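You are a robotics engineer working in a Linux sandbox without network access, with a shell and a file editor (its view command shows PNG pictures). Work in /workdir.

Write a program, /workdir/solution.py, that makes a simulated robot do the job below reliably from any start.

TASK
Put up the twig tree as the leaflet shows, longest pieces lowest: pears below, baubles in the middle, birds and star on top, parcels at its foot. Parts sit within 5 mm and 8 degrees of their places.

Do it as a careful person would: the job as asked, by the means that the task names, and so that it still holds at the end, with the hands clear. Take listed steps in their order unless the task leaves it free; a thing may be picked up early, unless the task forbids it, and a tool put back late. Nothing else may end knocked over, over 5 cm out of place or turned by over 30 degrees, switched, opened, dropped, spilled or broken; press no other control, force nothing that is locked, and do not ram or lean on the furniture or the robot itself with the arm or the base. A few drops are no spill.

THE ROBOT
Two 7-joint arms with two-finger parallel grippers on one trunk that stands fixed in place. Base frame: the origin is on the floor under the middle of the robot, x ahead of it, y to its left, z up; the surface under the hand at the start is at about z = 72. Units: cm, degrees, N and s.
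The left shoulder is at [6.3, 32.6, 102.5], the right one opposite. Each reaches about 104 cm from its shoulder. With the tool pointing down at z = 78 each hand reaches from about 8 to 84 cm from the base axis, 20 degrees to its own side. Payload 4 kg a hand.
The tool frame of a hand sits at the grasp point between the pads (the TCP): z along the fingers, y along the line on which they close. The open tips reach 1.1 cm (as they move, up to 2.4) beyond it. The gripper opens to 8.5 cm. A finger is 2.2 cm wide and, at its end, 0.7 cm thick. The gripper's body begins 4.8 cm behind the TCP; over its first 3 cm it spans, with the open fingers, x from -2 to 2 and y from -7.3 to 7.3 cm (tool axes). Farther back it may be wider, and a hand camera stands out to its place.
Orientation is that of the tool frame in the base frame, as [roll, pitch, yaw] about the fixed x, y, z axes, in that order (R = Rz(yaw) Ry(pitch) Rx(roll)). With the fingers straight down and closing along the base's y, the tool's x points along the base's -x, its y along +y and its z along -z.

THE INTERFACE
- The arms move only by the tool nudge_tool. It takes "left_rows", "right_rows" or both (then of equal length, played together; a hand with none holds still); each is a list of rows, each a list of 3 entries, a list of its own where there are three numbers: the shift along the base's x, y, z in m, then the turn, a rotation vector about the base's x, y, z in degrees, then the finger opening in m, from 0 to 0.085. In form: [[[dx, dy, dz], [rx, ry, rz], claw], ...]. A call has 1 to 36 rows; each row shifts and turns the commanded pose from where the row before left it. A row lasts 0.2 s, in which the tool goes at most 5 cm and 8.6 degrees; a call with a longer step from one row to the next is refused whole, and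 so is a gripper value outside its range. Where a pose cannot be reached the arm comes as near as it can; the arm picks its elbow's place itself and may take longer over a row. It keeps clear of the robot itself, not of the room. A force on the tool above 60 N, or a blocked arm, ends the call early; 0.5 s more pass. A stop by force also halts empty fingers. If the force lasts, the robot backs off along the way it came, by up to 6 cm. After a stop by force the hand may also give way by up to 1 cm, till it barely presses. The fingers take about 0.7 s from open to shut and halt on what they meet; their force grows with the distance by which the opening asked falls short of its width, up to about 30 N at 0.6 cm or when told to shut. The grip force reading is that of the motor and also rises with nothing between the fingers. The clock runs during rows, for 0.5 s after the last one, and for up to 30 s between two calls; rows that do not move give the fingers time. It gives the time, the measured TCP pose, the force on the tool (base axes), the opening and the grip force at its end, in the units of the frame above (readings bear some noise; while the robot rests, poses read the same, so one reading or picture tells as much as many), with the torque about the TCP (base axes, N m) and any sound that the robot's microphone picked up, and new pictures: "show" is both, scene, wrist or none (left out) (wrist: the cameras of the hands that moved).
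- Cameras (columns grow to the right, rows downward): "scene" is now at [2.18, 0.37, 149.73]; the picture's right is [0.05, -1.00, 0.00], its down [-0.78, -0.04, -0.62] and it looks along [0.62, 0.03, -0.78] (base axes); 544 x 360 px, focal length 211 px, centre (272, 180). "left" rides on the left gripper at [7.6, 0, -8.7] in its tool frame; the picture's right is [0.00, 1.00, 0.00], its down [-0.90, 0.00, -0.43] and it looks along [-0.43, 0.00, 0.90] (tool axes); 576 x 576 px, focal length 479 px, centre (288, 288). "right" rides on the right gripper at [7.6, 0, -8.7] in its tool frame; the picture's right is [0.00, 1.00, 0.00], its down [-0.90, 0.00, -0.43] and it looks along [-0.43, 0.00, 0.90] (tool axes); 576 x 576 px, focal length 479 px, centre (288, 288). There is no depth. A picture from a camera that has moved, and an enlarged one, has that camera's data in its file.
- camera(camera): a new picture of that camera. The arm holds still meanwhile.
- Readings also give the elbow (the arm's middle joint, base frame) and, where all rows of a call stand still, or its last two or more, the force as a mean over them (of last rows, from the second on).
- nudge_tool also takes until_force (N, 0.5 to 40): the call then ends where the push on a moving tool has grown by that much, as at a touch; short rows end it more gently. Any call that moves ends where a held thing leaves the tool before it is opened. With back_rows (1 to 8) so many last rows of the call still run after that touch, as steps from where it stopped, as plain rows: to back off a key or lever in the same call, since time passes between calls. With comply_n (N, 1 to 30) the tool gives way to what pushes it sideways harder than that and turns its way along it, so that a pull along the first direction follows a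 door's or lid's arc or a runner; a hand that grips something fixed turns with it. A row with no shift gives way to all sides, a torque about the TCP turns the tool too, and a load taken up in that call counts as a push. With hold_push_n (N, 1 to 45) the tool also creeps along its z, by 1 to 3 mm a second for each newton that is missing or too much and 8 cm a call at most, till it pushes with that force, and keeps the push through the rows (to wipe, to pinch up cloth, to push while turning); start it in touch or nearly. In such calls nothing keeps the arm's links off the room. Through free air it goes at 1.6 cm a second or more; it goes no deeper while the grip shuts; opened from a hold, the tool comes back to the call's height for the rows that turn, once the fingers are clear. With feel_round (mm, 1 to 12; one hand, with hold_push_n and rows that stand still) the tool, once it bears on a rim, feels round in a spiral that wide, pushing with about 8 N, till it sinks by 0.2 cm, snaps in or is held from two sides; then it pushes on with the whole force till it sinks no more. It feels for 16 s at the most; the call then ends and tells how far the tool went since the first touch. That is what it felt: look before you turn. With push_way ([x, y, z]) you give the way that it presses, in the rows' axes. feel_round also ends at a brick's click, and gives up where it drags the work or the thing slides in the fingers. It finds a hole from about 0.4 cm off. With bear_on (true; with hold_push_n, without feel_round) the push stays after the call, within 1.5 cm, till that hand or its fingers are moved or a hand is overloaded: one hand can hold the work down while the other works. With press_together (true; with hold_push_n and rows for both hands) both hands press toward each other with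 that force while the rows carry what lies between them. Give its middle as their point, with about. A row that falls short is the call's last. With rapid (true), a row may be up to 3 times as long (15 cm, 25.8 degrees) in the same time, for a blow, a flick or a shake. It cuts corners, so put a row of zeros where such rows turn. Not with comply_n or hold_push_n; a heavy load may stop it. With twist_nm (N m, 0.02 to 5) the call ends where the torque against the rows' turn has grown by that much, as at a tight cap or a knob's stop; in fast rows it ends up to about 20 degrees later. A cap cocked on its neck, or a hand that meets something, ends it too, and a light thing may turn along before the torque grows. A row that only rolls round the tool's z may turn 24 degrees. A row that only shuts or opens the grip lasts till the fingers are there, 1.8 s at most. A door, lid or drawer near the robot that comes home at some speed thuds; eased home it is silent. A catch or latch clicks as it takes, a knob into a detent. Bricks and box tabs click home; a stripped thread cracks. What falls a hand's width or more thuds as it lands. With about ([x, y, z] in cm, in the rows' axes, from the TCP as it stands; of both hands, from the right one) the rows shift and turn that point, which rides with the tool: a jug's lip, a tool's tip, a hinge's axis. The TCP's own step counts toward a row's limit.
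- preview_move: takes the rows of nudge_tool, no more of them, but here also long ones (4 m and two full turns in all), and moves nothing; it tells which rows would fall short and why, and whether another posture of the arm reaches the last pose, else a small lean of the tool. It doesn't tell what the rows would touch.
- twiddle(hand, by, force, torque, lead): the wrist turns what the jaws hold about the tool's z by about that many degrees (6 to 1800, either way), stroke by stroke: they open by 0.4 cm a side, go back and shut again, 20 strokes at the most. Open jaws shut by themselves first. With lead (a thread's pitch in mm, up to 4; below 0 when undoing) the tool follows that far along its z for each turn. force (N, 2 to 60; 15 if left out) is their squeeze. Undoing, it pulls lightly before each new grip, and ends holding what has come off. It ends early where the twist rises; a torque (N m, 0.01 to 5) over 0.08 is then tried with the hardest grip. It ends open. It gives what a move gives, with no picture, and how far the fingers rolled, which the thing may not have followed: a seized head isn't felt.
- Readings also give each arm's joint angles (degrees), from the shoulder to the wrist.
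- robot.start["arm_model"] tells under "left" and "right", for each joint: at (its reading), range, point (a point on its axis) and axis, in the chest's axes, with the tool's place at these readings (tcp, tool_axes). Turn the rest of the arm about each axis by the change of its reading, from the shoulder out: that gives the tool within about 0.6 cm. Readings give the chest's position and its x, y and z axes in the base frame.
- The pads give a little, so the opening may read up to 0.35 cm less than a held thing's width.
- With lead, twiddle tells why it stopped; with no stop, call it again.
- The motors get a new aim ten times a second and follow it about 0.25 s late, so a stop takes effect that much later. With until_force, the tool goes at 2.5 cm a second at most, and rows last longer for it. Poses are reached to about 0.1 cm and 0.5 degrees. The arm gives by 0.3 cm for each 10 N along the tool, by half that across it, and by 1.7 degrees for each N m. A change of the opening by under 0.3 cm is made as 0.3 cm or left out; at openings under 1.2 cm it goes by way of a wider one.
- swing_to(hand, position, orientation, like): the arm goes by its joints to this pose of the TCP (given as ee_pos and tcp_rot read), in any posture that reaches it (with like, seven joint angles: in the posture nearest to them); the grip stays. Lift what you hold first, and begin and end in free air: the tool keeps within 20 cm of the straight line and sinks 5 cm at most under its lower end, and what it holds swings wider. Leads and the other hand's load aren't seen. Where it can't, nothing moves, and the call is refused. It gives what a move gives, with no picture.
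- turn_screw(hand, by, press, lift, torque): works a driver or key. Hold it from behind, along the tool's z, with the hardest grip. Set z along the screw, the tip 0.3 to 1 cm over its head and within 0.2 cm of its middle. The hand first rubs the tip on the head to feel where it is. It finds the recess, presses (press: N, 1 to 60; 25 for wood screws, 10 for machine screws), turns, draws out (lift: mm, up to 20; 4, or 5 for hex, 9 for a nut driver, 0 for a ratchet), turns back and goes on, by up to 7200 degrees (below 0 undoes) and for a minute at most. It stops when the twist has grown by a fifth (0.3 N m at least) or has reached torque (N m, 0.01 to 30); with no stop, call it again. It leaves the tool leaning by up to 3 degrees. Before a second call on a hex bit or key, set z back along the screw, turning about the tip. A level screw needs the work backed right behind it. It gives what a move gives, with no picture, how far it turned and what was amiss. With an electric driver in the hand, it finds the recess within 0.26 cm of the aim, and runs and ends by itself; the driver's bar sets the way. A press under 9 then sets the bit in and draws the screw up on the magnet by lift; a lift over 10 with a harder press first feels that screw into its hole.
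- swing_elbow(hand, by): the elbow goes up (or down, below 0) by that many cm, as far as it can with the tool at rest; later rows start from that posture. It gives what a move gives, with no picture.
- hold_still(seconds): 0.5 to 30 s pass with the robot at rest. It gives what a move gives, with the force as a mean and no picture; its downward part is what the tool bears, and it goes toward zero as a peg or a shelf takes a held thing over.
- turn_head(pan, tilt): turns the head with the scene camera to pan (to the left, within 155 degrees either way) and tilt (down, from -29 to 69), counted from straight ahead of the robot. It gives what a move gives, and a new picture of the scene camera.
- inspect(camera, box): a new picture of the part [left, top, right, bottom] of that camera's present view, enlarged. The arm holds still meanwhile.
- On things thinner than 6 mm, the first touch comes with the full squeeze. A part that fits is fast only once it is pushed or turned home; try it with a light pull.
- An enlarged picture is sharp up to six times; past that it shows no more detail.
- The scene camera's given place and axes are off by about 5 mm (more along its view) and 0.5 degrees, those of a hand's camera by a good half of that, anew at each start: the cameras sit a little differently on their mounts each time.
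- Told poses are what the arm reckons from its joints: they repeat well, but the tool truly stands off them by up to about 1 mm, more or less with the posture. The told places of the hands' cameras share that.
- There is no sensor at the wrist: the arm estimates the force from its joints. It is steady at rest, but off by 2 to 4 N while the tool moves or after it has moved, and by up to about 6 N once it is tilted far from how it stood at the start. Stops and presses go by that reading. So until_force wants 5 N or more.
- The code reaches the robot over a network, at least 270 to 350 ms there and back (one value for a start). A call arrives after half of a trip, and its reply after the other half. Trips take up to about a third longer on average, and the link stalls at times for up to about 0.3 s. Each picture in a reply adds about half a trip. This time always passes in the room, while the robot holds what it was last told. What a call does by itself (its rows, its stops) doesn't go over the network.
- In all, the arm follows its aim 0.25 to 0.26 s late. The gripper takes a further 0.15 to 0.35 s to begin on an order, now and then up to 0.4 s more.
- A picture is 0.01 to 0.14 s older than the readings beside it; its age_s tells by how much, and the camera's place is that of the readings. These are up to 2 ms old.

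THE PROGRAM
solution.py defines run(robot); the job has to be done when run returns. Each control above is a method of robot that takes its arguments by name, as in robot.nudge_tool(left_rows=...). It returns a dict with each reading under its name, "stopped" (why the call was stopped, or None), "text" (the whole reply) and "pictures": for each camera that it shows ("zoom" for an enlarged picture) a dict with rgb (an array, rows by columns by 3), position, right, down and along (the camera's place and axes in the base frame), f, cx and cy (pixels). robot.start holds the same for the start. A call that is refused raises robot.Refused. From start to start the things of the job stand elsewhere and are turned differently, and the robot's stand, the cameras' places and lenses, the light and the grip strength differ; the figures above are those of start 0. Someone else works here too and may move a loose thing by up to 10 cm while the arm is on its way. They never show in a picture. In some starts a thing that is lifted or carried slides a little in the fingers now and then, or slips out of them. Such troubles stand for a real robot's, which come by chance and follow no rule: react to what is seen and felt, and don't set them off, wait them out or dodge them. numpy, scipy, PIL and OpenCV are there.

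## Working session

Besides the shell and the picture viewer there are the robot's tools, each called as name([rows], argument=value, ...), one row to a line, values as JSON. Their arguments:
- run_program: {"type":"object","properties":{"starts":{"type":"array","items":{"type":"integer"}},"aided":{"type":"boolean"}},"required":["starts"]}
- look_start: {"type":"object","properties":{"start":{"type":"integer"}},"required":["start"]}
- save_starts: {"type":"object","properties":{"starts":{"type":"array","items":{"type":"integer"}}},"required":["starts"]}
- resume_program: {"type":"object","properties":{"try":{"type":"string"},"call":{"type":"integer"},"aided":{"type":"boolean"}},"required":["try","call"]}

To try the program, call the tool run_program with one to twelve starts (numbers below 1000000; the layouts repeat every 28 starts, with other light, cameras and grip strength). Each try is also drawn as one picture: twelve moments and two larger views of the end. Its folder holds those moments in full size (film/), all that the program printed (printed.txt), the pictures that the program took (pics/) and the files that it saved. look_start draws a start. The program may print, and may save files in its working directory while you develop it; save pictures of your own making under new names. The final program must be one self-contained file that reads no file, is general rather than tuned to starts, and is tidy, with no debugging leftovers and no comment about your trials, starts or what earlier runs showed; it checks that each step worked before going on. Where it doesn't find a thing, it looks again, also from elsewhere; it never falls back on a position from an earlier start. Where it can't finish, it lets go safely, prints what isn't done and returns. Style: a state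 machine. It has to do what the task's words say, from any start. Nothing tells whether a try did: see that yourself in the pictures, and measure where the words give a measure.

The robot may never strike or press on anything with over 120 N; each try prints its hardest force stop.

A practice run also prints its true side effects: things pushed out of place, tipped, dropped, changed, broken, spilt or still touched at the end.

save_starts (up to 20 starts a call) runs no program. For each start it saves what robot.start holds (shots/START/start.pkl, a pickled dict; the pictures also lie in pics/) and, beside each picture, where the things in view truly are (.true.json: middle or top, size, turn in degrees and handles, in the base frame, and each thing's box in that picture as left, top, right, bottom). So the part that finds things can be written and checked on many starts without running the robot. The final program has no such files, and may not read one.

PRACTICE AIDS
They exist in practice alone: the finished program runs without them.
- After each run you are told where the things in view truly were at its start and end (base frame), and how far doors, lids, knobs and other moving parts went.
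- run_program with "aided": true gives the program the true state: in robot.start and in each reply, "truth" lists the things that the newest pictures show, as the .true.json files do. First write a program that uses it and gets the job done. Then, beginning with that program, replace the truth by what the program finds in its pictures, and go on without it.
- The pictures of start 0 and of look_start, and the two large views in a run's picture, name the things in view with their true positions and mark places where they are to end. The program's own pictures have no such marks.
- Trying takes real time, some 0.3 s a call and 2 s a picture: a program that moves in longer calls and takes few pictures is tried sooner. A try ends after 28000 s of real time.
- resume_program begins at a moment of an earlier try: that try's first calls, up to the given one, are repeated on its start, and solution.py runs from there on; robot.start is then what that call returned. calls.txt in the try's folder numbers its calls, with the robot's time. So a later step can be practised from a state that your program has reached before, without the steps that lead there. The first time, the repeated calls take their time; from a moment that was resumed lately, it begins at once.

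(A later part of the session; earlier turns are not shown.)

```bash
cd /workdir && cat src/h_plan.py
```

```text
# ---------------------------------------------------------------------------
# Choosing holds, meeting places, viewpoints and free spots. Costs are in no unit; inf means "not possible".
# ---------------------------------------------------------------------------

STANDOFF, LIFT, BASE_RADIUS = 7.0, 4.5, 8.2


def ranked(costs, surcharge, limit=1500):
    """Yields (cost, index), the cheapest first. The slow surcharge is worked out only where it may matter."""
    waiting = []
    for k in np.argsort(costs)[:min(limit, np.isfinite(costs).sum())]:
        while waiting and waiting[0][0] <= costs[k]:
            yield heapq.heappop(waiting)
        total = costs[k] + surcharge(k)
        if np.isfinite(total):
            heapq.heappush(waiting, (total, k))
    yield from sorted(waiting)


def backed(tools, by):
    return tools @ pose((0, 0, -by))


def shortfall(room, least, plenty, weight):
    """The cost of having less than plenty of room."""
    return np.where(room < least, np.inf, weight * np.maximum(plenty - room, 0) / (plenty - least))


def poise(arm, tools):
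    """The cost of the arm's posture at these poses and a little way back from them."""
    ease = np.minimum(arm.ease(tools), arm.ease(backed(tools, STANDOFF)))
    tilt = np.degrees(np.arccos(np.clip(-tools[..., 2, 2], -1, 1)))
    return shortfall(ease, 1, 18, 2.0) + (tilt / 50) ** 2


def arm_crowding(arm, tool, clutter):
    return shortfall(clutter.arm_room(arm.spine(arm.postures(tool))), 1.5, 4, 1.0)


class Berths:
    """How an arm can have its hand on a thing in a given place, by each of some holds."""

    def __init__(self, arm, kind, place, holds, clutter, dislike):
        self.arm, self.kind, self.place, self.holds, self.clutter, self._best = arm, kind, place, holds, clutter, {}
        self.tools = place @ kind.twins @ np.array([hold.tool for hold in holds])[:, None]
        self.costs = np.zeros(self.tools.shape[:2])
        sizes = np.array([(hold.width, hold.gape) for hold in holds])
        spots = (place @ kind.twins @ np.array([(*hold.spot, 1) for hold in holds])[:, None, :, None])[..., :3, 0]
        for size in np.unique(sizes, axis=0):
            group = (sizes == size).all(1)
            self.tools[group] = lifted_clear(self.tools[group], *size, TABLE + 0.15)
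            self.costs[group] = shortfall(cover(self.tools[group], spots[group], size[0]), 0.12, 0.6, 2.0)
        possible = np.isfinite(self.costs)
        self.costs[possible] += poise(arm, self.tools[possible]) + dislike(arm, self.tools[possible])
        self.bounds = self.costs.min(1)

    def crowding(self, tool, hold):
        cost, hand = 0.0, gripper(hold.gape)
        for passed, weight in ((tool, 0.8), (backed(tool, 1), 1.0), (backed(tool, 3), 0.5), (shifted(tool, LIFT / 2 * EZ), 0.5),
                               (shifted(tool, LIFT * EZ), 0.5), (backed(tool, STANDOFF), 0.5)):
            cost += shortfall(self.clutter.room(hand, passed, table=False), 0.12, 0.8, weight)
            if np.isinf(cost):
                return cost
        return cost + arm_crowding(self.arm, tool, self.clutter)

    def best(self, k):
        """The least cost for a hold, and the hold as it then is in the place's frame."""
        if k not in self._best:
            options = ranked(self.costs[k], lambda twin: self.crowding(self.tools[k, twin], self.holds[k]))
            cost, twin = next(options, (np.inf, 0))
            hold = self.holds[k].seen_from(self.kind.twins[twin])
            self._best[k] = cost, hold._replace(tool=inv(self.place) @ self.tools[k, twin])
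        return self._best[k]


def good_holds(*berths):
    """Yields (cost, index) of the holds that serve at all of these berths, the best first."""
    def surcharge(k):
        extra = 0.0
        for berth in berths:
            extra += berth.best(k)[0] - berth.bounds[k] if np.isfinite(extra) else 0
        return extra

    return ranked(sum(berth.bounds for berth in berths) + [hold.cost for hold in berths[0].holds], surcharge)


class Pick(NamedTuple):
    cost: float
    arm: Arm = None
    thing: Thing = None
    hold: Hold = None


class Exchange(NamedTuple):
    """A hand-over: the holds of the giver and of the taker, and the thing's pose as they meet."""

    cost: float
    given: Hold = None
    taken: Hold = None
    place: np.ndarray = None


NO_PICK = Pick(np.inf)


def cheapest(options):
    return min(options, key=lambda option: option.cost, default=NO_PICK)


def off_line(points, a, b):
    """How far these points lie from the stretch between a and b, seen from above."""
    points, a, b = points[..., :2], a[:2], b[:2]
    along = np.clip((points - a) @ (b - a) / max((b - a) @ (b - a), 1e-9), 0, 1)
    return np.linalg.norm(points - a - along[..., None] * (b - a), axis=-1)


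class Planner:
    """Weighs the ways to do things in a scene. It dislikes the hand poses that have led to trouble."""

    def __init__(self, scene, arms):
        self.scene, self.arms, self.failed = scene, arms, []

    def dislike(self, arm, tools):
        cost = np.zeros(tools.shape[:-2])
        for failed_arm, tool in self.failed:
            if failed_arm is arm:
                near = np.linalg.norm(tools[..., :3, 3] - tool[:3, 3], axis=-1) < 8
                cost += 1.5 * near * ((tools[..., :3, :3] * tool[:3, :3]).sum((-1, -2)) > 2.8)
        return cost

    def berths(self, arm, kind, place, holds, clutter):
        return Berths(arm, kind, place, holds, clutter, self.dislike)

    def picks(self, arm, thing, holds, clutter, *further):
        """Yields the ways to pick a thing up by holds that also serve at the further berths."""
        start = self.berths(arm, thing.kind, thing.pose, holds, clutter)
        for cost, k in good_holds(start, *further):
            yield Pick(cost, arm, thing, start.best(k)[1])

    def any_pick(self, thing, more=()):
        clutter = self.scene.clutter([thing], more)
        return cheapest(next(self.picks(arm, thing, thing.kind.holds, clutter), NO_PICK) for arm in self.arms)

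    def pick_for(self, thing, step, more=()):
        """The best way to pick a thing up for a step: to seat it with the same hand, or else to hand it over."""
        kind, clutter = thing.kind, self.scene.clutter([thing], more)
        seats = {arm: self.berths(arm, kind, step.place, kind.firm_holds, clutter) for arm in self.arms}
        options = [next(self.picks(arm, thing, kind.firm_holds, clutter, seats[arm]), NO_PICK) for arm in self.arms]
        for arm in self.arms:
            if cheapest(options).cost > 5:
                picks = itertools.islice(self.picks(arm, thing, kind.holds, clutter), 60)
                found = self.exchange(arm, kind, [pick.hold._replace(cost=pick.cost) for pick in picks],
                                      seats[arm.other], clutter)
                options.append(Pick(found.cost + 1, arm, thing, found.given))
        return cheapest(options)

    def berth(self, arm, place, more=()):
        """The cost of bringing what the arm holds to a place, and its hold as it then is in that place's frame."""
        return self.berths(arm, arm.load.kind, place, [arm.hold], self.scene.clutter(more=more)).best(0)

    def handing(self, arm, step):
        """The best way to hand what the arm holds to the other, for a step."""
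        clutter = self.scene.clutter()
        seat = self.berths(arm.other, step.kind, step.place, step.kind.firm_holds, clutter)
        return self.exchange(arm, step.kind, [arm.hold._replace(cost=0)], seat, clutter)

    def exchange(self, giver, kind, givens, seat, clutter):
        """The best hand-over from one of the given holds to one that serves at the seat."""
        @functools.cache
        def giving_hand(k):
            return Clutter([(apply(givens[k].tool, gripper(givens[k].width + 0.6).skin(0.6)), 0.0)], free=True)

        def closeness(index):
            k, taken = pairs[index]
            rooms = (giving_hand(k).room(gripper(taken.gape), backed(taken.tool, by)) for by in (0, 2, 4))
            return shortfall(min(rooms), 0.2, 0.8, 1.5)

        takens = [seat.holds[k].seen_from(twin)._replace(cost=cost)
                  for cost, k in itertools.islice(good_holds(seat), 80 if givens else 0) for twin in kind.twins]
        pairs = [(k, taken) for k, given in enumerate(givens) for taken in takens
                 if given.tool[:3, 2] @ taken.tool[:3, 2] < 0.45]
        costs = np.array([givens[k].cost + taken.cost for k, taken in pairs])
        options = [Exchange(np.inf)]
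        for cost, index in itertools.islice(ranked(costs, closeness, 500), 10):
            given, taken = givens[pairs[index][0]], pairs[index][1]
            extra, place = self.meeting(giver, given, taken, clutter)
            options.append(Exchange(cost + extra / 2, given, taken, place))
            if extra < 3:
                break
        return cheapest(options)

    def meeting(self, giver, given, taken, clutter):
        """The cost and the pose of the best place for a thing between two hands with these holds."""
        def crowding(k):
            spines = [arm.spine(arm.postures(tools[k])) for arm, tools, _ in hands]
            cost = shortfall(cdist(*spines).min(), 16, 22, 1.0)
            for arm, tools, hold in hands:
                cost += arm_crowding(arm, tools[k], clutter) + sum(
                    shortfall(clutter.room(gripper(hold.gape), backed(tools[k], by)), 2.9, 3, 0) for by in (0, STANDOFF))
            return cost

        spots = np.random.default_rng(0).uniform((36, -25, 86), (58, 25, 104), (6000, 3))
        giving = np.tile(np.eye(4), (len(spots), 1, 1))
        giving[:, :3, :3], giving[:, :3, 3] = all_turns(len(spots)), spots
        giving = giving[giving[:, 1, 2] * giver.side < 0]
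        hands = [(giver, giving, given), (giver.other, giving @ inv(given.tool) @ taken.tool, taken)]
        costs = sum(poise(arm, tools) + self.dislike(arm, tools) for arm, tools, _ in hands)
        costs += 0.04 * (giving[:, 2, 3] - 86) + shortfall(hands[1][1][:, 1, 2] * giver.side, 0, 0.3, 0.5)
        cost, k = next(ranked(costs, crowding, 200), (np.inf, 0))
        return cost, giving[k] @ inv(given.tool)

    def viewpoints(self, arm, points, eyes, costs, others=()):
        """Yields the tool's poses that show these points from one of the eyes, which have these costs; best first."""
        def surcharge(k):
            cost = shortfall(clutter.room(gripper(arm.width), tools[k]), 2.0, 3.0, 1.0) + arm_crowding(arm, tools[k], clutter)
            if np.isinf(cost):
                return cost
            return cost + shortfall(1 - hidden_from(cameras[k, :3, 3], points, solids).mean(), 0.3, 1.0, 4.0)

        clutter = self.scene.clutter(more=arm.other.clouds())
        solids = self.scene.solids(others) + arm.other.masks()
        rolls = np.array([yawed(roll) for roll in range(0, 360, 30)])
        cameras = np.array([pose(eye, frame(points.mean(0) - eye, EZ + 0.01 * EX)) for eye in eyes])
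        cameras = (cameras[:, None] @ rolls).reshape(-1, 4, 4)
        tools = cameras @ inv(CAMERA)
        costs = np.repeat(costs, len(rolls)) + shortfall(arm.ease(tools), 6, 25, 1.5) + self.dislike(arm, tools)
        costs += 0.01 * np.linalg.norm(tools[:, :3, 3] - arm.tool[:3, 3], axis=1)
        costs += 0.15 * (3 - (tools[:, :3, :3] * arm.tool[:3, :3]).sum((1, 2)))
        return (tools[k] for _, k in ranked(costs, surcharge, 500))

    def in_the_way(self, site):
        """The things that the base would run into on its way to a site."""
        start = self.scene.base.pose[:3, 3]
        found = []
        for thing in self.scene.things:
            points = thing.cloud[0]
            passed, now = off_line(points, start, site), off_line(points, start, start)
            if thing not in self.scene.tree and ((passed < BASE_RADIUS + 1) & (passed < now - 0.1)).any():
                found.append(thing)
        return found

    def site(self, stuck):
        """Where to build: within easy reach of both arms, and with little to clear away. `stuck` parts must stay."""
        def clearing(k):
            things = self.in_the_way(sites[k])
            if any(thing.kind.flat or thing in stuck for thing in things):
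                return np.inf
            near = [thing for thing in self.scene.things if thing not in things + self.scene.tree
                    and off_line(thing.cloud[0], sites[k], sites[k]).min() < BASE_RADIUS + 3]
            return len(things) + 0.4 * len(near)

        moves = np.array([(x, y, 0) for x in range(-26, 1, 2) for y in range(-16, 17, 2)], float)
        sites = self.scene.base.pose[:3, 3] + moves
        reach = np.max([np.linalg.norm(sites[:, :2] - arm.shoulder[:2], axis=1) for arm in self.arms], axis=0)
        costs = 0.45 * np.maximum(reach - 62, 0) + moves.any(1) + 0.03 * np.linalg.norm(moves, axis=1)
        costs[moves.any(1) & (sites[:, 0] < 44)] = np.inf
        return sites[next(ranked(costs, clearing))[1]]

    def haul(self, site):
        """The best hold to draw the base to a site by. Far out, the arm bears its weight only with the hand slanted."""
        base, clutter = self.scene.base, self.scene.clutter(self.scene.tree)
        options = []
        for arm in self.arms:
            wrists = [apply(base.pose @ hold.tool, (0, 0, -WRIST_TO_TCP)) for hold in BASE.holds]
            strains = np.maximum(np.linalg.norm(wrists - arm.shoulder, axis=1) - 52, 0) / 6
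            holds = [hold._replace(cost=hold.cost + strain) for hold, strain in zip(BASE.holds, strains)]
            way = [self.berths(arm, BASE, shifted(base.pose, share * (site - base.pose[:3, 3])), holds, clutter)
                   for share in (0.33, 0.67, 1.0)]
            options.append(next(self.picks(arm, base, holds, clutter, *way), NO_PICK))
        return cheapest(options)

    def resting_place(self, arm, site):
        """A free place on the table for what the arm holds, as it lay before, from where it will be easy to use."""
        def later_cost(place):
            thing = Thing(kind, place)
            return min(self.pick_for(thing, step, to_come).cost for step in steps if step.stage == steps[0].stage)

        scene, kind = self.scene, arm.load.kind
        steps = [step for step in scene.steps if step.kind is kind and not step.part]
        to_come = scene.clouds_to_come(steps[0].stage - 1)
        spots = np.array([(x, y, 0) for x in range(36, 65, 2) for y in range(-48, 49, 2)], float)
        others = np.vstack([thing.cloud[0][::3, :2] for thing in scene.things])
        free = np.minimum(cdist(spots[:, :2], others).min(1), table_margin(scene.table, spots) - 4) - kind.shape.radius
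        aside = off_line(spots, scene.base.pose[:3, 3], site) - BASE_RADIUS - kind.shape.radius
        costs = shortfall(free, 1.5, 5, 2.0) + shortfall(aside, 3, 10, 1.5) + shortfall(spots[:, 1] * arm.side, -20, 10, 1.0)
        costs += 0.08 * np.abs(spots[:, 0] - 46) + 0.01 * np.linalg.norm(spots - arm.load.centre * [1, 1, 0], axis=1)
        lying = shifted(arm.load.pose, -arm.load.centre)
        lying[2, 3] += TABLE + 0.05 - apply(lying, kind.shape.firm_points)[:, 2].min()
        best = (np.inf, None, None)
        for _ in range(4):
            spot = spots[costs.argmin()]
            places = [yawed(yaw, spot) @ lying for yaw in range(0, 360, 30) if np.isfinite(costs.min())]
            for cost, hold, place in sorted((self.berth(arm, p) + (p,) for p in places), key=lambda option: option[0]):
                if np.isfinite(cost) and best[0] > 4:
                    best = min(best, (cost / 3 + min(later_cost(place), 50), hold, place), key=lambda option: option[0])
            if best[0] < 9:
                break
            costs[np.linalg.norm(spots - spot, axis=1) < 12] = np.inf
        if best[1] is None:
            raise Trouble(f"there is no free place for the {kind.name}")
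        return best[1:]
```

```bash
cd /workdir && cat src/i_work.py
```

```text
# ---------------------------------------------------------------------------
# What the two arms can do: move about, look, take, hand over, seat and put down.
# ---------------------------------------------------------------------------

CONFIRMED = 0.5
GUARD = 12.0


class Astray(Trouble):
    """A thing is not where it was thought to be."""

    def __init__(self, thing):
        super().__init__(f"the {thing.kind.name} is not where it was")
        self.thing = thing


def must(stopped):
    if stopped:
        raise Trouble(f"a move was stopped: {stopped}")


class Worker:
    """The two arms at work in the scene."""

    def __init__(self, robot):
        self.arms = left, right = [Arm(robot, "left"), Arm(robot, "right")]
        left.other, right.other = right, left
        self.scene = Scene()
        self.planner = Planner(self.scene, self.arms)
        self.aim = None

    # Moving.

    def route(self, arm, goal, then=(), tries=None, spare=1.5):
        """A way to the goal, if the hand has `spare` room from the other arm there and at the poses that follow."""
        other = Clutter(arm.other.clouds(), free=True)
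        if min(other.hand_room(arm, tool) for tool in [goal, *then[:1]]) < spare:
            return None
        onward = [tool for a, b in zip([goal, *then], then) for tool in glide(a, b)]
        return find_route(arm, goal, self.scene.clutter(more=arm.other.clouds()), onward, tries=tries)

    def drive(self, arm, route):
        start, path = route
        if start is not arm.joints:
            arm.set_elbow(start)
        must(arm.play(path))
        DEV.log("drive", arm.name, len(path), start is not arm.joints, gap(arm.tool, path[-1]), arm.joints, round(arm.swivel(arm.joints)))  #D
        if gap(arm.tool, path[-1]) > (0.8, 0) or gap(arm.tool, path[-1])[1] > 3:
            raise Trouble(f"the {arm.name} arm fell short of its aim")

    def travel(self, arm, goal, then=(), make_way=True):
        """Takes the hand to a pose. If there is no way, the other arm and then this one go home first."""
        self.aim = arm, goal
        for parked in [None] + [arm.other] * make_way + [arm]:
            if parked:
                self.park(parked)
            route = self.route(arm, goal, then, tries=12 if make_way and not parked else None)
            if route:
                return self.drive(arm, route)
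        raise Trouble(f"the {arm.name} arm finds no way")

    def park(self, arm):
        """Takes the arm to its home, in its usual posture."""
        if gap(arm.tool, arm.home)[0] < 1 and abs(arm.swivel(arm.joints) - SWIVEL) < 20:
            return
        route = self.route(arm, arm.home)
        if route:
            return self.drive(arm, route)
        DEV.log("swing home", arm.name)  #D
        above = shifted(arm.tool, max(106 - arm.tool[2, 3], 0) * EZ + 0.4 * (arm.home - arm.tool)[:3, 3] * [1, 1, 0])
        route = self.route(arm, above)
        if route:
            self.drive(arm, route)
        arm.swing(shifted(arm.home, 8 * EZ))
        must(arm.slide(arm.home, 4))

    def back_off(self, arm):
        """Draws the hand back or up, whichever is clearer."""
        clutter = self.scene.clutter(more=arm.other.clouds())
        ways = [shifted(arm.tool, LIFT * EZ), backed(arm.tool, LIFT)][::1 if arm.load else -1]
        arm.slide(max(ways, key=lambda way: round(min(clutter.hand_room(arm, t) for t in glide(arm.tool, way, 1.2)), 1)),
                  1.0, until_force=25)

    # Looking.

    def view_from(self, arm, points, distances, azimuths, elevations, others=()):
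        """Takes the hand's camera to where it sees these points, from one of these sides. Tells whether it could."""
        sides = list(itertools.product(distances, azimuths, elevations))
        eyes = [points.mean(0) + distance * bearing(azimuth, elevation) for distance, azimuth, elevation in sides]
        costs = [0.05 * abs(distance - distances[0]) + 0.04 * abs(elevation - elevations[0]) for distance, _, elevation in sides]
        for tool in itertools.islice(self.planner.viewpoints(arm, points, eyes, costs, others), 0, 40, 3):
            route = self.route(arm, tool, tries=26)
            if route:
                self.aim = arm, tool
                self.drive(arm, route)
                return True
        return False

    def views_around(self, centre, distance=28, elevations=(65, 50, 80, 35)):
        """Pictures of a place from four sides, by the empty hands that get there."""
        views, points = [], centre + np.vstack([square(3, 0), square(7, 0)])
        for side in (135, 45, -45, -135):
            for arm in sorted(self.arms, key=lambda arm: -arm.side * (centre[1] + 0.15 * side)):
                if not arm.load and self.view_from(arm, points, (distance, distance + 7), side + np.arange(-40, 41, 20), elevations):
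                    views.append(arm.picture())
                    break
        return views

    def survey_views(self, round_):
        """Pictures of the whole table, each round from other places."""
        views, nudge = [], np.array([(0, 0, 0), (5, -7, -3), (-3, 5, 2)][round_ % 3])
        for arm in self.arms:
            self.park(arm.other)
            for k, x in enumerate((36, 48, 60, 70)):
                for y in (46, 28, 10)[::-1 if k % 2 else 1]:
                    lean = turn(EY * -(15 if x + nudge[0] > 62 else 0))
                    stations = (pose(nudge * [1, arm.side, 1] + (x, y * arm.side, z), lean @ DOWN) for z in (100, 107))
                    clutter = self.scene.clutter()
                    routes = (self.route(arm, s, tries=12) for s in stations if clutter.hand_room(arm, s) > 2)
                    route = next(filter(None, routes), None)
                    if route:
                        self.drive(arm, route)
                        views.append(arm.picture())
        return views

    def confirm(self, thing, views, slack=None):
        """Fits a resting thing anew. Tells whether it is there, or None if the views show too little of it."""
        slack = slack or ((0.4, 0.4, 0.06, 0.3, 0.3, 8) if thing.upright else (0.4, 0.4, 0.08, 4, 4, 8))
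        others, rng, best = self.scene.solids([thing]), np.random.default_rng(0), None
        views = best_views(views, *thing.solid, 4)
        for attempt in range(8 if views else 0):
            start = jolted(thing.kind, thing.pose, True, rng) if attempt else thing.pose
            body = Body(thing.kind.shape, start, views, slack)
            fit([body], (0.5, 0.3, 0.15, 0.08), others)
            best = body if best is None or body.score > best.score + 0.05 else best
            if best.score > CONFIRMED + 0.1 or sum(best.seen) < 25:
                break
        DEV.log("confirm", thing.kind.name, best and (round(best.score, 2), best.seen, attempt, show(inv(thing.pose) @ best.pose)))  #D
        if best is None or sum(best.seen) < 25:
            return None
        if best.score > CONFIRMED:
            thing.pose = thing.kind.like(best.pose, thing.pose)
        return best.score > CONFIRMED

    def take_stock(self, views, low, high, top=82):
        """Checks what is known to lie in a part of the table against new pictures, and looks there for what is missing."""
        scene = self.scene
        low, high = np.maximum(low, scene.table[0]), np.minimum(high, scene.table[1])
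        for thing in [scene.base] * bool(scene.base) + [t for t in scene.things if t.kind in RACKS] + scene.loose:
            if (low < thing.centre[:2]).all() and (thing.centre[:2] < high).all() and self.confirm(thing, views) is False:
                self.find_again(thing, views, low - 10 * thing.kind.flat, high + 10 * thing.kind.flat)
        for wanted, bottom, top in (([BASE] + RACKS, 73, 77.5), ([LEAFLET], 73, 80), (PARTS, 72.15, top)):
            wanted = self.missing(wanted)
            if wanted:
                found = search(views, (*low, bottom), (*high, top), scene.table, wanted, scene.things)
                DEV.log("found", [(t.kind.name, round(t.merit, 2), t.pose[:3, 3]) for t in found], "of", len(wanted))  #D
                scene.add(found)

    def find_again(self, thing, views, low, high):
        """Forgets a part that is gone from its place; the base or a rack is followed to its new place."""
        scene = self.scene
        if not thing.kind.flat:
            return scene.things.remove(thing)
        riders = scene.tree if thing is scene.base else [thing]
        known = [other for other in scene.things if other.kind.flat and other not in riders]
        for found in search(views, (*low, 73), (*high, 77.5), scene.table, [thing.kind], known):
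            motion = found.pose @ inv(thing.pose)
            for rider in riders:
                rider.pose = motion @ rider.pose

    def missing(self, kinds):
        kinds = list(kinds)
        for thing in self.scene.things + [arm.load for arm in self.arms if arm.load]:
            if thing.kind in kinds:
                kinds.remove(thing.kind)
        return kinds

    def calibrate(self):
        """Finds how the hands' cameras sit, and the large things on the table. Returns pictures of the table."""
        for arm in self.arms:
            arm.swing(arm.home)
        finger_views = []
        for arm in self.arms:
            arm.grip(3.0)
            finger_views.append(arm.picture())
            arm.mount = mount_by_fingers(finger_views[-1])
            arm.grip(8.5)
        views = self.survey_views(0)
        table = self.scene.table = table_outline(views)
        large = search(views, (*table[0], 73), (*table[1], 77.5), table, [BASE] + RACKS, [])
        refine_mounts(self.arms, finger_views, views, large)
        self.scene.add(large)
        return views

    def held_body(self, arm, views):
        """What the arm holds, ready to be fitted: the pads fix it across, but it may have slid and turned along them."""
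        hold, askew = arm.hold, 0.6 if arm.hold.flush else 4.0
        return Body(arm.load.kind.shape, arm.tool @ inv(hold.tool), views, (0.25, 0.04, 0.25, askew, 6, askew),
                    arm.tool[:3, :3], hold.spot)

    def measure(self, arm, views, frame_arm, parent=None):
        """Fits what the arm holds, and the part that it is to go on, as `frame_arm` sees them. Returns its pose."""
        loose = [view for view in views if view.hand is not frame_arm]
        firsts, rng, best = [view.pose for view in views], np.random.default_rng(0), None
        for attempt in range(10):
            bodies = [self.held_body(arm, views)]
            if frame_arm is not arm:
                bodies = [Body(arm.load.kind.shape, bodies[0].pose, views, (0.25, 0.25, 0.25, 5, 5, 5), pivot=arm.hold.spot)]
            if parent:
                bodies.append(Body(*parent.solid, views, (0.25, 0.25, 0.15, 0.6, 0.6, 2.5)))
            if attempt:
                bodies[0].move(np.r_[arm.tool[:3, [0, 2]] @ rng.normal(0, 0.3, 2), arm.tool[:3, 1] * rng.normal(0, 0.25)])
            for view, first in zip(views, firsts):
                view.pose = first
            fit(bodies, (0.45, 0.3, 0.15, 0.08, 0.05), self.scene.solids([parent]),
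                [(loose, (0.2, 0.2, 0.2, 0.4, 0.4, 0.4))] * bool(loose))
            best = bodies if best is None or bodies[0].score > best[0].score + 0.05 else best
            if best[0].score > CONFIRMED + 0.1:
                break
        DEV.log("measure", arm.load.kind.name, [v.n for v in views], attempt, [(np.round([s or 0 for s in b.scores], 2), b.seen, show(inv(b.first) @ b.pose)) for b in best])  #D
        if best[0].score < CONFIRMED - 0.1:
            raise Trouble(f"the {arm.load.kind.name} is not held as it should be")
        if parent and best[1].score < CONFIRMED - 0.1 and sum(best[1].seen) > 25:
            raise Astray(self.scene.base)
        if parent:
            self.scene.move_tree(pose(best[1].drift()[:3]))
            parent.pose = best[1].pose
        held = arm.load.kind.like(best[0].pose, best[0].first)
        if frame_arm is arm:
            arm.hold = arm.hold._replace(tool=inv(held) @ arm.tool)
        return held

    # Handling.

    def close_on(self, arm, thing, hold):
        """Shuts the fingers, and checks by their opening that they have the thing."""
        arm.grip(0)
        DEV.log("grip", arm.name, thing.kind.name, hold.width, arm.width, arm.force)  #D
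        if not max(hold.width - 0.5, 0.2) < arm.width < hold.width + 0.5:
            arm.grip(hold.gape)
            raise Trouble(f"the fingers missed the {thing.kind.name}")
        arm.load, arm.hold = thing, hold

    def let_go(self, arm, back=STANDOFF):
        """Opens the fingers and draws them back."""
        arm.grip(arm.hold.gape)
        arm.load = None
        must(arm.slide(backed(arm.tool, back), 1.5))

    def take(self, pick):
        """Looks at a thing from near by and grips it. Does nothing, and tells so, if it lies otherwise than planned."""
        _, arm, thing, hold = pick
        planned = thing.pose @ hold.tool
        arm.opening = hold.gape
        self.travel(arm, backed(planned, STANDOFF), [planned, shifted(planned, LIFT * EZ)])
        if not self.confirm(thing, [arm.picture(thing.centre, thing.kind.shape.radius + 2)]):
            raise Astray(thing)
        grasp = lifted_clear(thing.pose @ hold.tool, hold.width, hold.gape, TABLE + 0.12)
        if gap(grasp, planned)[0] > 0.5 or gap(grasp, planned)[1] > 6:
            return False
        must(arm.play(glide(arm.tool, backed(grasp, 4), 1) + glide(backed(grasp, 4), grasp, 0.5), until_force=GUARD))
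        self.close_on(arm, thing, hold._replace(tool=inv(thing.pose) @ arm.tool))
        return True

    def lift(self, arm):
        self.scene.things.remove(arm.load)
        first = shifted(arm.tool, 2 * EZ)
        must(arm.play(glide(arm.tool, first, 0.5) + glide(first, shifted(arm.tool, LIFT * EZ), 1.3)))

    def draw_base(self, arm, site):
        """Takes most of the weight off the held base, draws it to the site and lets go."""
        base, start = self.scene.base, arm.tool
        end = shifted(start, (site - base.pose[:3, 3]) * [1, 1, 0])
        up, over = shifted(start, 0.7 * EZ), shifted(end, 0.7 * EZ)
        arm.play(glide(start, up, 0.3) + glide(up, over, 0.8) + glide(over, end, 0.3) + [end] * 2)
        self.scene.move_tree(pose((arm.tool - start)[:3, 3] * [1, 1, 0]))
        self.let_go(arm, STANDOFF + 3)
        if not self.confirm(base, [arm.picture()], (0.6, 0.6, 0.06, 0.2, 0.2, 8)):
            raise Astray(base)

    def hand_over(self, giver, exchange):
        taker, thing, taken = giver.other, giver.load, exchange.taken
        self.travel(giver, exchange.place @ giver.hold.tool, [backed(exchange.place @ giver.hold.tool, STANDOFF)])
        place = self.measure(giver, [giver.picture()], giver)
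        taker.opening = taken.gape
        self.travel(taker, backed(place @ taken.tool, STANDOFF), make_way=False)
        views = [taker.picture(apply(place, thing.kind.shape.centre), thing.kind.shape.radius + 1.5), giver.picture()]
        place = self.measure(giver, views, taker)
        grasp = place @ taken.tool
        must(taker.play(glide(taker.tool, backed(grasp, 4), 1) + glide(backed(grasp, 4), grasp, 0.5), until_force=GUARD))
        self.close_on(taker, thing, taken._replace(tool=inv(place) @ taker.tool))
        self.let_go(giver)

    def watch(self, arm, step):
        """Takes the other hand to where it sees the joint from the side. Tells whether it could."""
        joint = apply(step.place, (0, 0, 0.3))
        points = np.vstack([joint + ring(1.0, 0.3, 6), joint + ring(1.0, step.depth + 0.6, 6)])
        return self.view_from(arm.other, points, (26, 32, 21), range(0, 360, 15), (18, 28, 38, 48))

    def joint_views(self, arm, step, watched):
        middle = apply(step.place, step.kind.shape.centre * [0.6, 0, 0.5])
        return [arm.picture()] + ([arm.other.picture(middle, 0.6 * step.kind.shape.radius + 2.5)] if watched else [])

    def seat(self, arm, step):
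        """Lines the held part up over its place by sight, pushes it home and lets go. Returns pictures of the result."""
        def over(height):
            return shifted(step.place @ arm.hold.tool, height * EZ)

        parent, hover = step.parent.part, step.depth + 0.6
        self.travel(arm, over(LIFT), [over(0)])
        self.measure(arm, [arm.picture()], arm, parent)
        must(arm.slide(over(hover), 0.5, until_force=GUARD))
        watched = self.watch(arm, step)
        for attempt in range(7):
            self.measure(arm, self.joint_views(arm, step, watched), arm, parent)
            off, askew = gap(arm.tool @ inv(arm.hold.tool), shifted(step.place, hover * EZ))
            DEV.log("hover", show(inv(shifted(step.place, hover * EZ)) @ arm.tool @ inv(arm.hold.tool)))  #D
            if off < 0.25 and askew < 2.5 and self.push_home(arm, step, attempt):
                break
            must(arm.slide(over(hover), 0.5))
        else:
            raise Trouble(f"the {step.kind.name} does not go in")
        part = arm.load
        part.pose, part.upright = arm.tool @ inv(arm.hold.tool), True
        self.scene.things.append(part)
        self.let_go(arm, 5)
        return self.joint_views(arm, step, watched)

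    def push_home(self, arm, step, attempt):
        """Lowers the held part into its joint. Tells whether it went all the way."""
        seat = step.place @ arm.hold.tool
        start = shifted(seat, (step.depth + 0.4) * EZ)
        stopped = arm.play([start] * 2 + glide(start, shifted(seat, -0.08 * EZ), 0.2), until_force=8)
        DEV.log("push", stopped, show(inv(step.place) @ arm.tool @ inv(arm.hold.tool)), arm.force)  #D
        return arm.tool[2, 3] - seat[2, 3] < 0.15

    def sits_right(self, part, step, views):
        """Fits a part and the one that bears it to the pictures. Tells whether it sits in its place."""
        parent = step.parent.part
        bodies = [Body(*part.solid, views, (0.2, 0.2, 0.2, 3, 3, 3)), Body(*parent.solid, views, (0.15, 0.15, 0.1, 0.6, 0.6, 1.5))]
        fit(bodies, (0.3, 0.15, 0.08, 0.05), self.scene.solids([part, parent]),
            [([view], (0.2, 0.2, 0.2, 0.4, 0.4, 0.4)) for view in views[1:]])
        found = inv(bodies[1].pose) @ bodies[0].pose
        off, askew = gap(part.kind.like(found, step.offset), step.offset)
        DEV.log("SITS", part.kind.name, [v.n for v in views], [(np.round([s or 0 for s in b.scores], 2), b.seen) for b in bodies], show(inv(step.offset) @ part.kind.like(found, step.offset)))  #D
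        if bodies[0].score > CONFIRMED:
            part.pose = parent.pose @ part.kind.like(found, step.offset)
        return bodies[0].score > CONFIRMED - 0.1 and off < 0.3 and askew < 6

    def put_down(self, arm, site):
        hold, place = self.planner.resting_place(arm, site)
        thing, tool = arm.load, place @ hold.tool
        self.travel(arm, shifted(tool, LIFT * EZ), [tool])
        arm.slide(tool, 0.5, until_force=6)
        thing.pose = place
        self.scene.add([thing])
        self.let_go(arm)
        if not self.confirm(thing, [arm.picture(thing.centre, thing.kind.shape.radius + 2)]):
            raise Astray(thing)
```

```bash
cd /workdir && cat src/j_job.py tools/build.py tools/dev.py tools/load.py tools/common.py tools/lg.sh tools/fake.py
```

```text
# ---------------------------------------------------------------------------
# The job, as a state machine.
# ---------------------------------------------------------------------------

State = enum.Enum("State", "SURVEY CHOOSE MAKE_ROOM MOVE_BASE PICK_UP CARRY HAND_OVER SEAT VERIFY PUT_DOWN "
                           "LOOK_AGAIN RECOVER FINAL_CHECK FINISH DONE")
MOST_TROUBLES, MOST_STATES, MOST_SURVEYS, MOST_SHIFTS = 40, 700, 4, 3
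AWKWARD = 8.5


class Job:
    """Each state is a method that does its part and returns the next state. Trouble leads to RECOVER."""

    def __init__(self, robot):
        self.worker = Worker(robot)
        self.scene, self.planner, self.arms = self.worker.scene, self.worker.planner, self.worker.arms
        self.site = self.pick = self.step = self.exchange = self.trouble = self.suspect = None
        self.placed, self.views = None, []
        self.room_made = False
        self.stuck, self.given_up = [], []
        self.troubles = self.surveys = self.final_checks = self.hauls = self.fumbles = 0
        self.shifts = collections.Counter()

    def run(self):
        state = State.SURVEY
        for count in itertools.count():
            if state is State.DONE:
                return
            if self.troubles > MOST_TROUBLES or count > MOST_STATES:
                state = State.FINISH
            DEV.log("==", state.name, self.step.kind.name if self.step else "")  #D
            try:
                state = getattr(self, state.name.lower())()
            except Trouble as trouble:
                DEV.log("!! TROUBLE", trouble)  #D
                self.trouble, state = trouble, State.RECOVER

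    @property
    def holder(self):
        return next((arm for arm in self.arms if arm.load), None)

    def survey(self):
        """Looks over the whole table."""
        if self.surveys >= MOST_SURVEYS:
            return State.FINISH
        self.surveys += 1
        views = self.worker.calibrate() if self.scene.table is None else self.worker.survey_views(self.surveys - 1)
        self.worker.take_stock(views, *self.scene.table)
        return State.CHOOSE

    def choose(self):
        """Picks the next step of the leaflet and the part for it."""
        scene = self.scene
        if self.holder:
            return State.CARRY
        if not scene.base or self.surveys == 1 and self.worker.missing(PARTS + RACKS + [LEAFLET]) and not self.room_made:
            return State.SURVEY
        if not self.room_made:
            return State.MAKE_ROOM
        steps = scene.open_steps()
        if not steps:
            return State.FINAL_CHECK
        options = [(self.planner.pick_for(part, step), step, part) for step in steps for part in scene.loose if part.kind is step.kind]
        if not options:
            return State.SURVEY
        self.pick, self.step, _ = min(options, key=lambda option: option[0].cost)
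        DEV.log("options", [round(float(o[0].cost), 1) for o in options])  #D
        if self.pick.cost < AWKWARD:
            return State.PICK_UP
        parts = [part for _, _, part in options]
        shift = cheapest(self.planner.any_pick(part) for part in set(parts) if self.shifts[part.kind] < 2 * MOST_SHIFTS)
        if np.isfinite(self.pick.cost) and (np.isinf(shift.cost) or self.pick.thing in self.shifts):
            return State.PICK_UP
        if np.isinf(shift.cost):
            near = [thing for thing in scene.loose for part in parts
                    if thing is not part and cdist(thing.cloud[0], part.cloud[0]).min() < 8]
            shift = cheapest(self.planner.any_pick(thing) for thing in near if not self.shifts[thing])
        if np.isinf(shift.cost):
            self.suspect = parts[0].centre
            raise Trouble(f"the {parts[0].kind.name} cannot be gripped where it lies")
        return self.shift(shift)

    def shift(self, pick):
        self.pick, self.step = pick, None
        return State.PICK_UP

    def make_room(self):
        """Clears the way for the base to a site within easy reach, and takes away what the tree would shut in."""
        scene, planner = self.scene, self.planner
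        self.site = planner.site(self.stuck) if self.hauls < 3 else scene.base.pose[:3, 3]
        DEV.log("site", self.site, scene.base.pose[:3, 3])  #D
        if np.linalg.norm(self.site - scene.base.pose[:3, 3]) > 1:
            in_the_way = planner.in_the_way(self.site)
            if not in_the_way:
                return State.MOVE_BASE
            pick = cheapest(planner.any_pick(part) for part in in_the_way if self.shifts[part] < 2)
            if np.isfinite(pick.cost):
                return self.shift(pick)
            self.stuck += in_the_way
            return State.MAKE_ROOM
        for part in scene.loose:
            to_come = scene.clouds_to_come(max(step.stage for step in scene.steps if step.kind is part.kind))
            later = planner.any_pick(part, to_come).cost
            if later > 3 and self.shifts[part] < 2:
                pick = planner.any_pick(part)
                if pick.cost < later - 2:
                    return self.shift(pick)
        self.room_made = True
        return State.CHOOSE

    def move_base(self):
        pick = self.planner.haul(self.site)
        self.hauls += 1
        DEV.log("haul", pick.cost, pick.arm and pick.arm.name)  #D
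        if np.isfinite(pick.cost) and self.worker.take(pick):
            self.worker.draw_base(pick.arm, self.site)
        return State.CHOOSE

    def pick_up(self):
        DEV.log("pick", self.pick.thing.kind.name, self.pick.thing.pose[:3, 3], round(float(self.pick.cost), 1), self.pick.arm.name, self.pick.hold.width, self.pick.hold.gape, (self.pick.thing.pose @ self.pick.hold.tool)[:3, 2])  #D
        if not self.worker.take(self.pick):
            return State.CHOOSE
        self.worker.lift(self.pick.arm)
        self.fumbles = 0
        return State.CARRY

    def carry(self):
        """Decides where the held part goes: to its place, to the other hand, or back onto the table."""
        arm = self.holder
        if not self.step or self.fumbles > 2:
            return State.PUT_DOWN
        cost, hold = self.planner.berth(arm, self.step.place) if arm.hold.firm else (np.inf, None)
        if np.isfinite(cost):
            arm.hold = hold
            return State.SEAT
        self.exchange = self.planner.handing(arm, self.step)
        return State.HAND_OVER if np.isfinite(self.exchange.cost) else State.PUT_DOWN

    def hand_over(self):
        self.fumbles += 1
        self.worker.hand_over(self.holder, self.exchange)
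        return State.CARRY

    def seat(self):
        self.fumbles += 1
        self.placed = self.holder.load
        self.views = self.worker.seat(self.holder, self.step)
        return State.VERIFY

    def verify(self):
        if not self.worker.sits_right(self.placed, self.step, self.views):
            raise Astray(self.placed)
        self.step.part = self.placed
        return State.CHOOSE

    def put_down(self):
        self.shifts.update([self.holder.load, self.holder.load.kind])
        self.worker.put_down(self.holder, self.site)
        return State.CHOOSE

    def recover(self):
        """Frees the hands, and works out what has to be looked for."""
        self.troubles += 1
        if self.worker.aim:
            self.planner.failed.append(self.worker.aim)
        if isinstance(self.trouble, Astray):
            self.suspect = self.trouble.thing.centre
        for arm in self.arms:
            if arm.load and arm.width < max(arm.hold.width - 0.6, 0.2):
                self.suspect, arm.load = arm.tool[:3, 3], None
        if self.worker.aim:
            self.worker.back_off(self.worker.aim[0])
        return State.CHOOSE if self.suspect is None else State.LOOK_AGAIN

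    def look_again(self):
        centre, self.suspect = np.r_[self.suspect[:2], TABLE + 1], None
        views = self.worker.views_around(centre)
        self.worker.take_stock(views, centre[:2] - 16, centre[:2] + 16)
        return State.CHOOSE

    def final_check(self):
        return State.FINISH

    def finish(self):
        for arm in self.arms:
            try:
                self.worker.park(arm)
            except Trouble as trouble:
                print(f"The {arm.name} arm is not back home: {trouble}")
        undone = [step.kind.name for step in self.scene.steps if not step.part]
        print("Not in place: " + ", ".join(undone) if undone else "The tree is up.")
        return State.DONE


def run(robot):
    Job(robot).run()
"""python3 tools/build.py [final] [extra files...] -> solution.py"""
import sys,glob,re
args=sys.argv[1:]; final='final' in args; args=[a for a in args if a!='final']
text=''.join(open(f).read().rstrip('\n')+'\n\n\n' for f in sorted(glob.glob('/workdir/src/[a-z]_*.py')))
if final: text=''.join(l for l in text.splitlines(True) if not l.rstrip().endswith('#D'))
else: text+=open('/workdir/tools/dev.py').read()+'\n'+''.join(open(a).read()+'\n' for a in args)
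text=text.rstrip('\n')+'\n'
compile(text,'solution.py','exec'); open('/workdir/solution.py','w').write(text); print(len(text.splitlines()),'lines')
import pickle,time,traceback
np.set_printoptions(precision=2,suppress=True,linewidth=200)
def show(T): return np.r_[T[:3,3],turn_vector(T[:3,:3])]
class Dev:
    def __init__(s): s.out=None; s.n=0; s.clock=0; s.calls=0; s.on=True
    def log(s,*a):
        if not s.on: return
        if s.out is None: s.out=open('out.txt','w'); s.t0=time.time()
        print(f'[{s.calls} {s.clock:.0f}s r{time.time()-s.t0:.0f} c{time.process_time():.0f}]',*a,file=s.out,flush=True)
    def dump(s,rec):
        if not s.on: return
        with open('log.pkl','ab') as f: pickle.dump(rec,f)
    def view(s,v):
        v.n=s.n; s.n+=1; a=v.hand
        s.dump(('view',v.n,dict(call=s.calls,hand=a.name,told=v.told,mount=a.mount,f=v.f,centre=v.centre,tool=v.tool,width=v.width,otool=a.other.tool,owidth=a.other.width,ojoints=a.other.joints,joints=a.joints,jpg=cv2.imencode('.png',v.rgb)[1] if KEEP else None)))
KEEP=True
DEV=Dev()
_call=Arm.call
def _logged(self,control,**kw):
    r=_call(self,control,**kw); DEV.calls+=1; DEV.clock=r.get('clock',DEV.clock); DEV.reply=r
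    if r.get('stopped'): DEV.log('  stopped:',self.name,r['stopped'],self.force)
    for l in r.get('text','').split('\n'):
        if 'sound' in l.lower() or 'short' in l.lower(): DEV.log('  text:',l[:200])
    return r
Arm.call=_logged
exec(open('/workdir/tools/common.py').read()); exec(open('/workdir/tools/shapefit.py').read())
class FakeRobot:
    class Refused(Exception): pass
    def __init__(s,n=3): s.start=pickle.load(open(f'/workdir/shots/{n}/start.pkl','rb'))
def arms(n=3):
    r=FakeRobot(n); L,R=Arm(r,'left'),Arm(r,'right'); L.other,R.other=R,L; return {'left':L,'right':R}
ARMS=arms()
def records(d):
    out=[]
    with open(f'/workdir/runs/{d}/log.pkl','rb') as f:
        while True:
            try: out.append(pickle.load(f))
            except EOFError: return out
def mkview(r,mount=None):
    a=ARMS[r['hand']]; o=a.other; o.joints,o.tool,o.width=r['ojoints'],r['otool'],r['owidth']; T=r['told']
    v=View(dict(rgb=cv2.imdecode(r['jpg'],1),position=T[:3,3],along=T[:3,2],down=T[:3,1],f=r['f'],cx=r['centre'][0]+.5,cy=r['centre'][1]+.5),r['mount'] if mount is None else mount,a,[(gripper(r['width']),r['tool'])]+o.masks())
    v.tool,v.width=r['tool'],r['width']; return v
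def views_of(d): return [mkview(r[2]) for r in records(d) if r[0]=='view']
import pickle,json,sys,time,glob,os
os.environ.setdefault('OPENBLAS_NUM_THREADS','1')
for _f in sorted(glob.glob('/workdir/src/[a-z]_*.py')):
    exec(compile(open(_f).read(),_f,'exec'))
np.set_printoptions(precision=3,suppress=True,linewidth=170)
def draw(view,items,sz=None,gamma=0.75,spacing=3,others=()):
    im=(255*(view.rgb/255.)**gamma).astype(np.uint8); k=1
    if sz: k=sz/im.shape[0]; im=cv2.resize(im,None,fx=k,fy=k,interpolation=cv2.INTER_AREA if k<1 else cv2.INTER_CUBIC)
    cols=[(0,255,255),(255,0,255),(0,255,0),(255,0,0)]
    for i,(sh,T) in enumerate(items):
        o=Outline(sh,T,view,spacing/k,[x for j,x in enumerate(items) if j!=i]+list(others))
        for p in ((view.project(apply(T,o.points))+0.5)*k-0.5).round().astype(int):
            if 0<=p[0]<im.shape[1] and 0<=p[1]<im.shape[0]: im[p[1],p[0]]=cols[i%4]
    return im
def sheet(ims,cols=4,name='a',labels=None):
    ims=[i.copy() for i in ims]
    if labels:
        for im,l in zip(ims,labels): cv2.putText(im,str(l),(4,14),0,0.45,(255,255,0),1)
    H=max(i.shape[0] for i in ims); W=max(i.shape[1] for i in ims)
    ims=[np.pad(i,((0,H-i.shape[0]),(0,W-i.shape[1]),(0,0))) for i in ims]
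    while len(ims)%cols: ims.append(np.zeros_like(ims[0]))
    cv2.imwrite(f'/workdir/view/{name}.png',np.vstack([np.hstack(ims[i:i+cols]) for i in range(0,len(ims),cols)])[...,::-1])
def triang(views,pix):
    A=np.zeros((3,3));b=np.zeros(3)
    for v,p in zip(views,pix):
        r=v.ray(p); M=np.eye(3)-np.outer(r,r); A+=M; b+=M@v.eye
    X=np.linalg.solve(A,b); return X,[float(np.linalg.norm(np.cross(v.ray(p),X-v.eye)).round(3)) for v,p in zip(views,pix)]
class _Dev:
    def log(s,*a): pass
    def view(s,v): pass
    def dump(s,r): pass
DEV=_Dev()
def crop(view,things,sz=200,pad=1.25,others=()):
    sh,T=things[0]; c=apply(T,sh.centre); r=max(sh.radius*pad,2.2)*view.scale(c); p=view.project(c); k=sz/(2*r)
    M=np.array([[k,0,sz/2-k*p[0]],[0,k,sz/2-k*p[1]]]); im=cv2.warpAffine((255*(view.rgb/255.)**0.75).astype(np.uint8),M,(sz,sz),flags=cv2.INTER_CUBIC if k>1 else cv2.INTER_LINEAR)
    for i,(sh,T) in enumerate(things):
        o=Outline(sh,T,view,3/k,list(others)+[x for j,x in enumerate(things) if j!=i])
        for q in (view.project(apply(T,o.points))*k+M[:,2]).round().astype(int):
            if 0<=q.min() and q.max()<sz: im[q[1],q[0]]=[(0,255,255),(255,0,255),(0,255,0)][i%3]
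    return im
# lg.sh run from to : compact log between call numbers
awk -v a=$2 -v b=$3 '{n=substr($1,2)+0; if(n>=a&&n<=b) print}' runs/$1/out.txt | grep -v -E "${4:-drive|stopped:}" | sed -E 's/ [0-9]+s r[0-9]+ c[0-9]+\]/]/; s/array\(//g; s/\)+//g; s/\(//g; s/ +/ /g; s/np.float64//g; s/; the commanded.*(\[[^[]*\] \[[^[]*\])$/ \1/; s/the force on the tool changed by as much as was asked/FORCE/; s/\[ /[/g; s/ ,/,/g' | cut -c1-230
"""Kinematic dry run of the whole job with perfect sight."""
_m=__name__; __name__='x'; exec(open('/workdir/tools/worlds.py').read()); __name__=_m
def show(T): return np.r_[T[:3,3],turn_vector(T[:3,:3])]
class Log:
    def __init__(s): s.lines=[]
    def log(s,*a): s.lines.append(' '.join(map(str,a)))
    def view(s,v): pass
class V: n=0
def exact(arm,q,T):
    for _ in range(6):
        tool,points,axes=arm.chain(q); J=np.hstack([np.cross(axes,tool[:3,3]-points),axes]).T
        e=np.r_[T[:3,3]-tool[:3,3],cv2.Rodrigues(T[:3,:3]@tool[:3,:3].T)[0][:,0]]; q=q+np.degrees(J.T@np.linalg.solve(J@J.T+1e-6*np.eye(6),e))
    return q
CNT=collections.Counter()
def play(arm,path,start=None,**o):
    CNT['calls']+=1; CNT['rows']+=len(path)
    for T in path:
        arm.joints=exact(arm,arm.joints,T); arm.tool=T
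        if joint_room(arm.joints)<-3: DEV.log('!! LIMIT',arm.name,arm.joints.round(0)); CNT['limit']+=1; arm.joints=exact(arm,arm.postures(T),T)
    arm.width=arm.opening or (arm.hold.width if arm.load else getattr(arm,'expect',0))
def swing(arm,T): CNT['swing']+=1; arm.tool=T; arm.joints=exact(arm,arm.postures(T),T)
def set_elbow(arm,q): CNT['elbow']+=1; arm.joints=q
def picture(arm,*a): CNT['pics']+=1; return V()
Arm.play,Arm.swing,Arm.set_elbow,Arm.picture=play,swing,set_elbow,picture
_close=Worker.close_on
def close_on(s,arm,thing,hold): arm.expect=hold.width; _close(s,arm,thing,hold)
Worker.close_on=close_on
Worker.confirm=lambda s,*a:True
Worker.measure=lambda s,arm,*a:arm.tool@inv(arm.hold.tool)
Worker.sits_right=lambda s,part,step,v:(setattr(part,'pose',step.place),True)[1]
Worker.take_stock=lambda s,*a:None
_watch=Worker.watch
def watch(s,arm,step):
    r=_watch(s,arm,step); CNT['blind']+=not r
    if not r: DEV.log('!! BLIND',step.kind.name)
    return r
Worker.watch=watch
def dry(n):
    global DEV; DEV=Log(); CNT.clear(); job=Job(FakeRobot()); t0=time.time()
    def cal():
        for a in job.arms: a.swing(a.home)
        th,job.scene.table=load_things(n); job.scene.add(th); job.surveys=2
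        for k in job.worker.missing([LEAFLET]): job.scene.add([Thing(k,pose((80,0,72)))])
        for k in job.worker.missing(PARTS): job.scene.add([Thing(k,pose((40,40,73.8)))])
        return []
    job.worker.calibrate=cal; b0=[t for t in load_things(n)[0] if t.kind is BASE][0].pose[:2,3]
    import io,contextlib; o=io.StringIO(); global MOST_TROUBLES; MOST_TROUBLES=6
    with contextlib.redirect_stdout(o): job.run()
    open(f'/tmp/dry{n}.txt','w').write('\n'.join(DEV.lines))
    c=lambda w:sum(l.startswith('== '+w) for l in DEV.lines)
    print(n,f'{time.time()-t0:.0f}s',b0.round(0),job.scene.base.pose[:2,3].round(0),'put',c('PUT'),'ho',c('HAND'),*[f'{k}{v}' for k,v in CNT.items() if v and k not in('calls','pics')],o.getvalue().strip()[:50],*sorted({l[3:60] for l in DEV.lines if l.startswith('!!') and 'LIMIT' not in l}),sep=' ',flush=True)
if __name__=='__main__':
    for n in map(int,sys.argv[1:]): dry(n)
```

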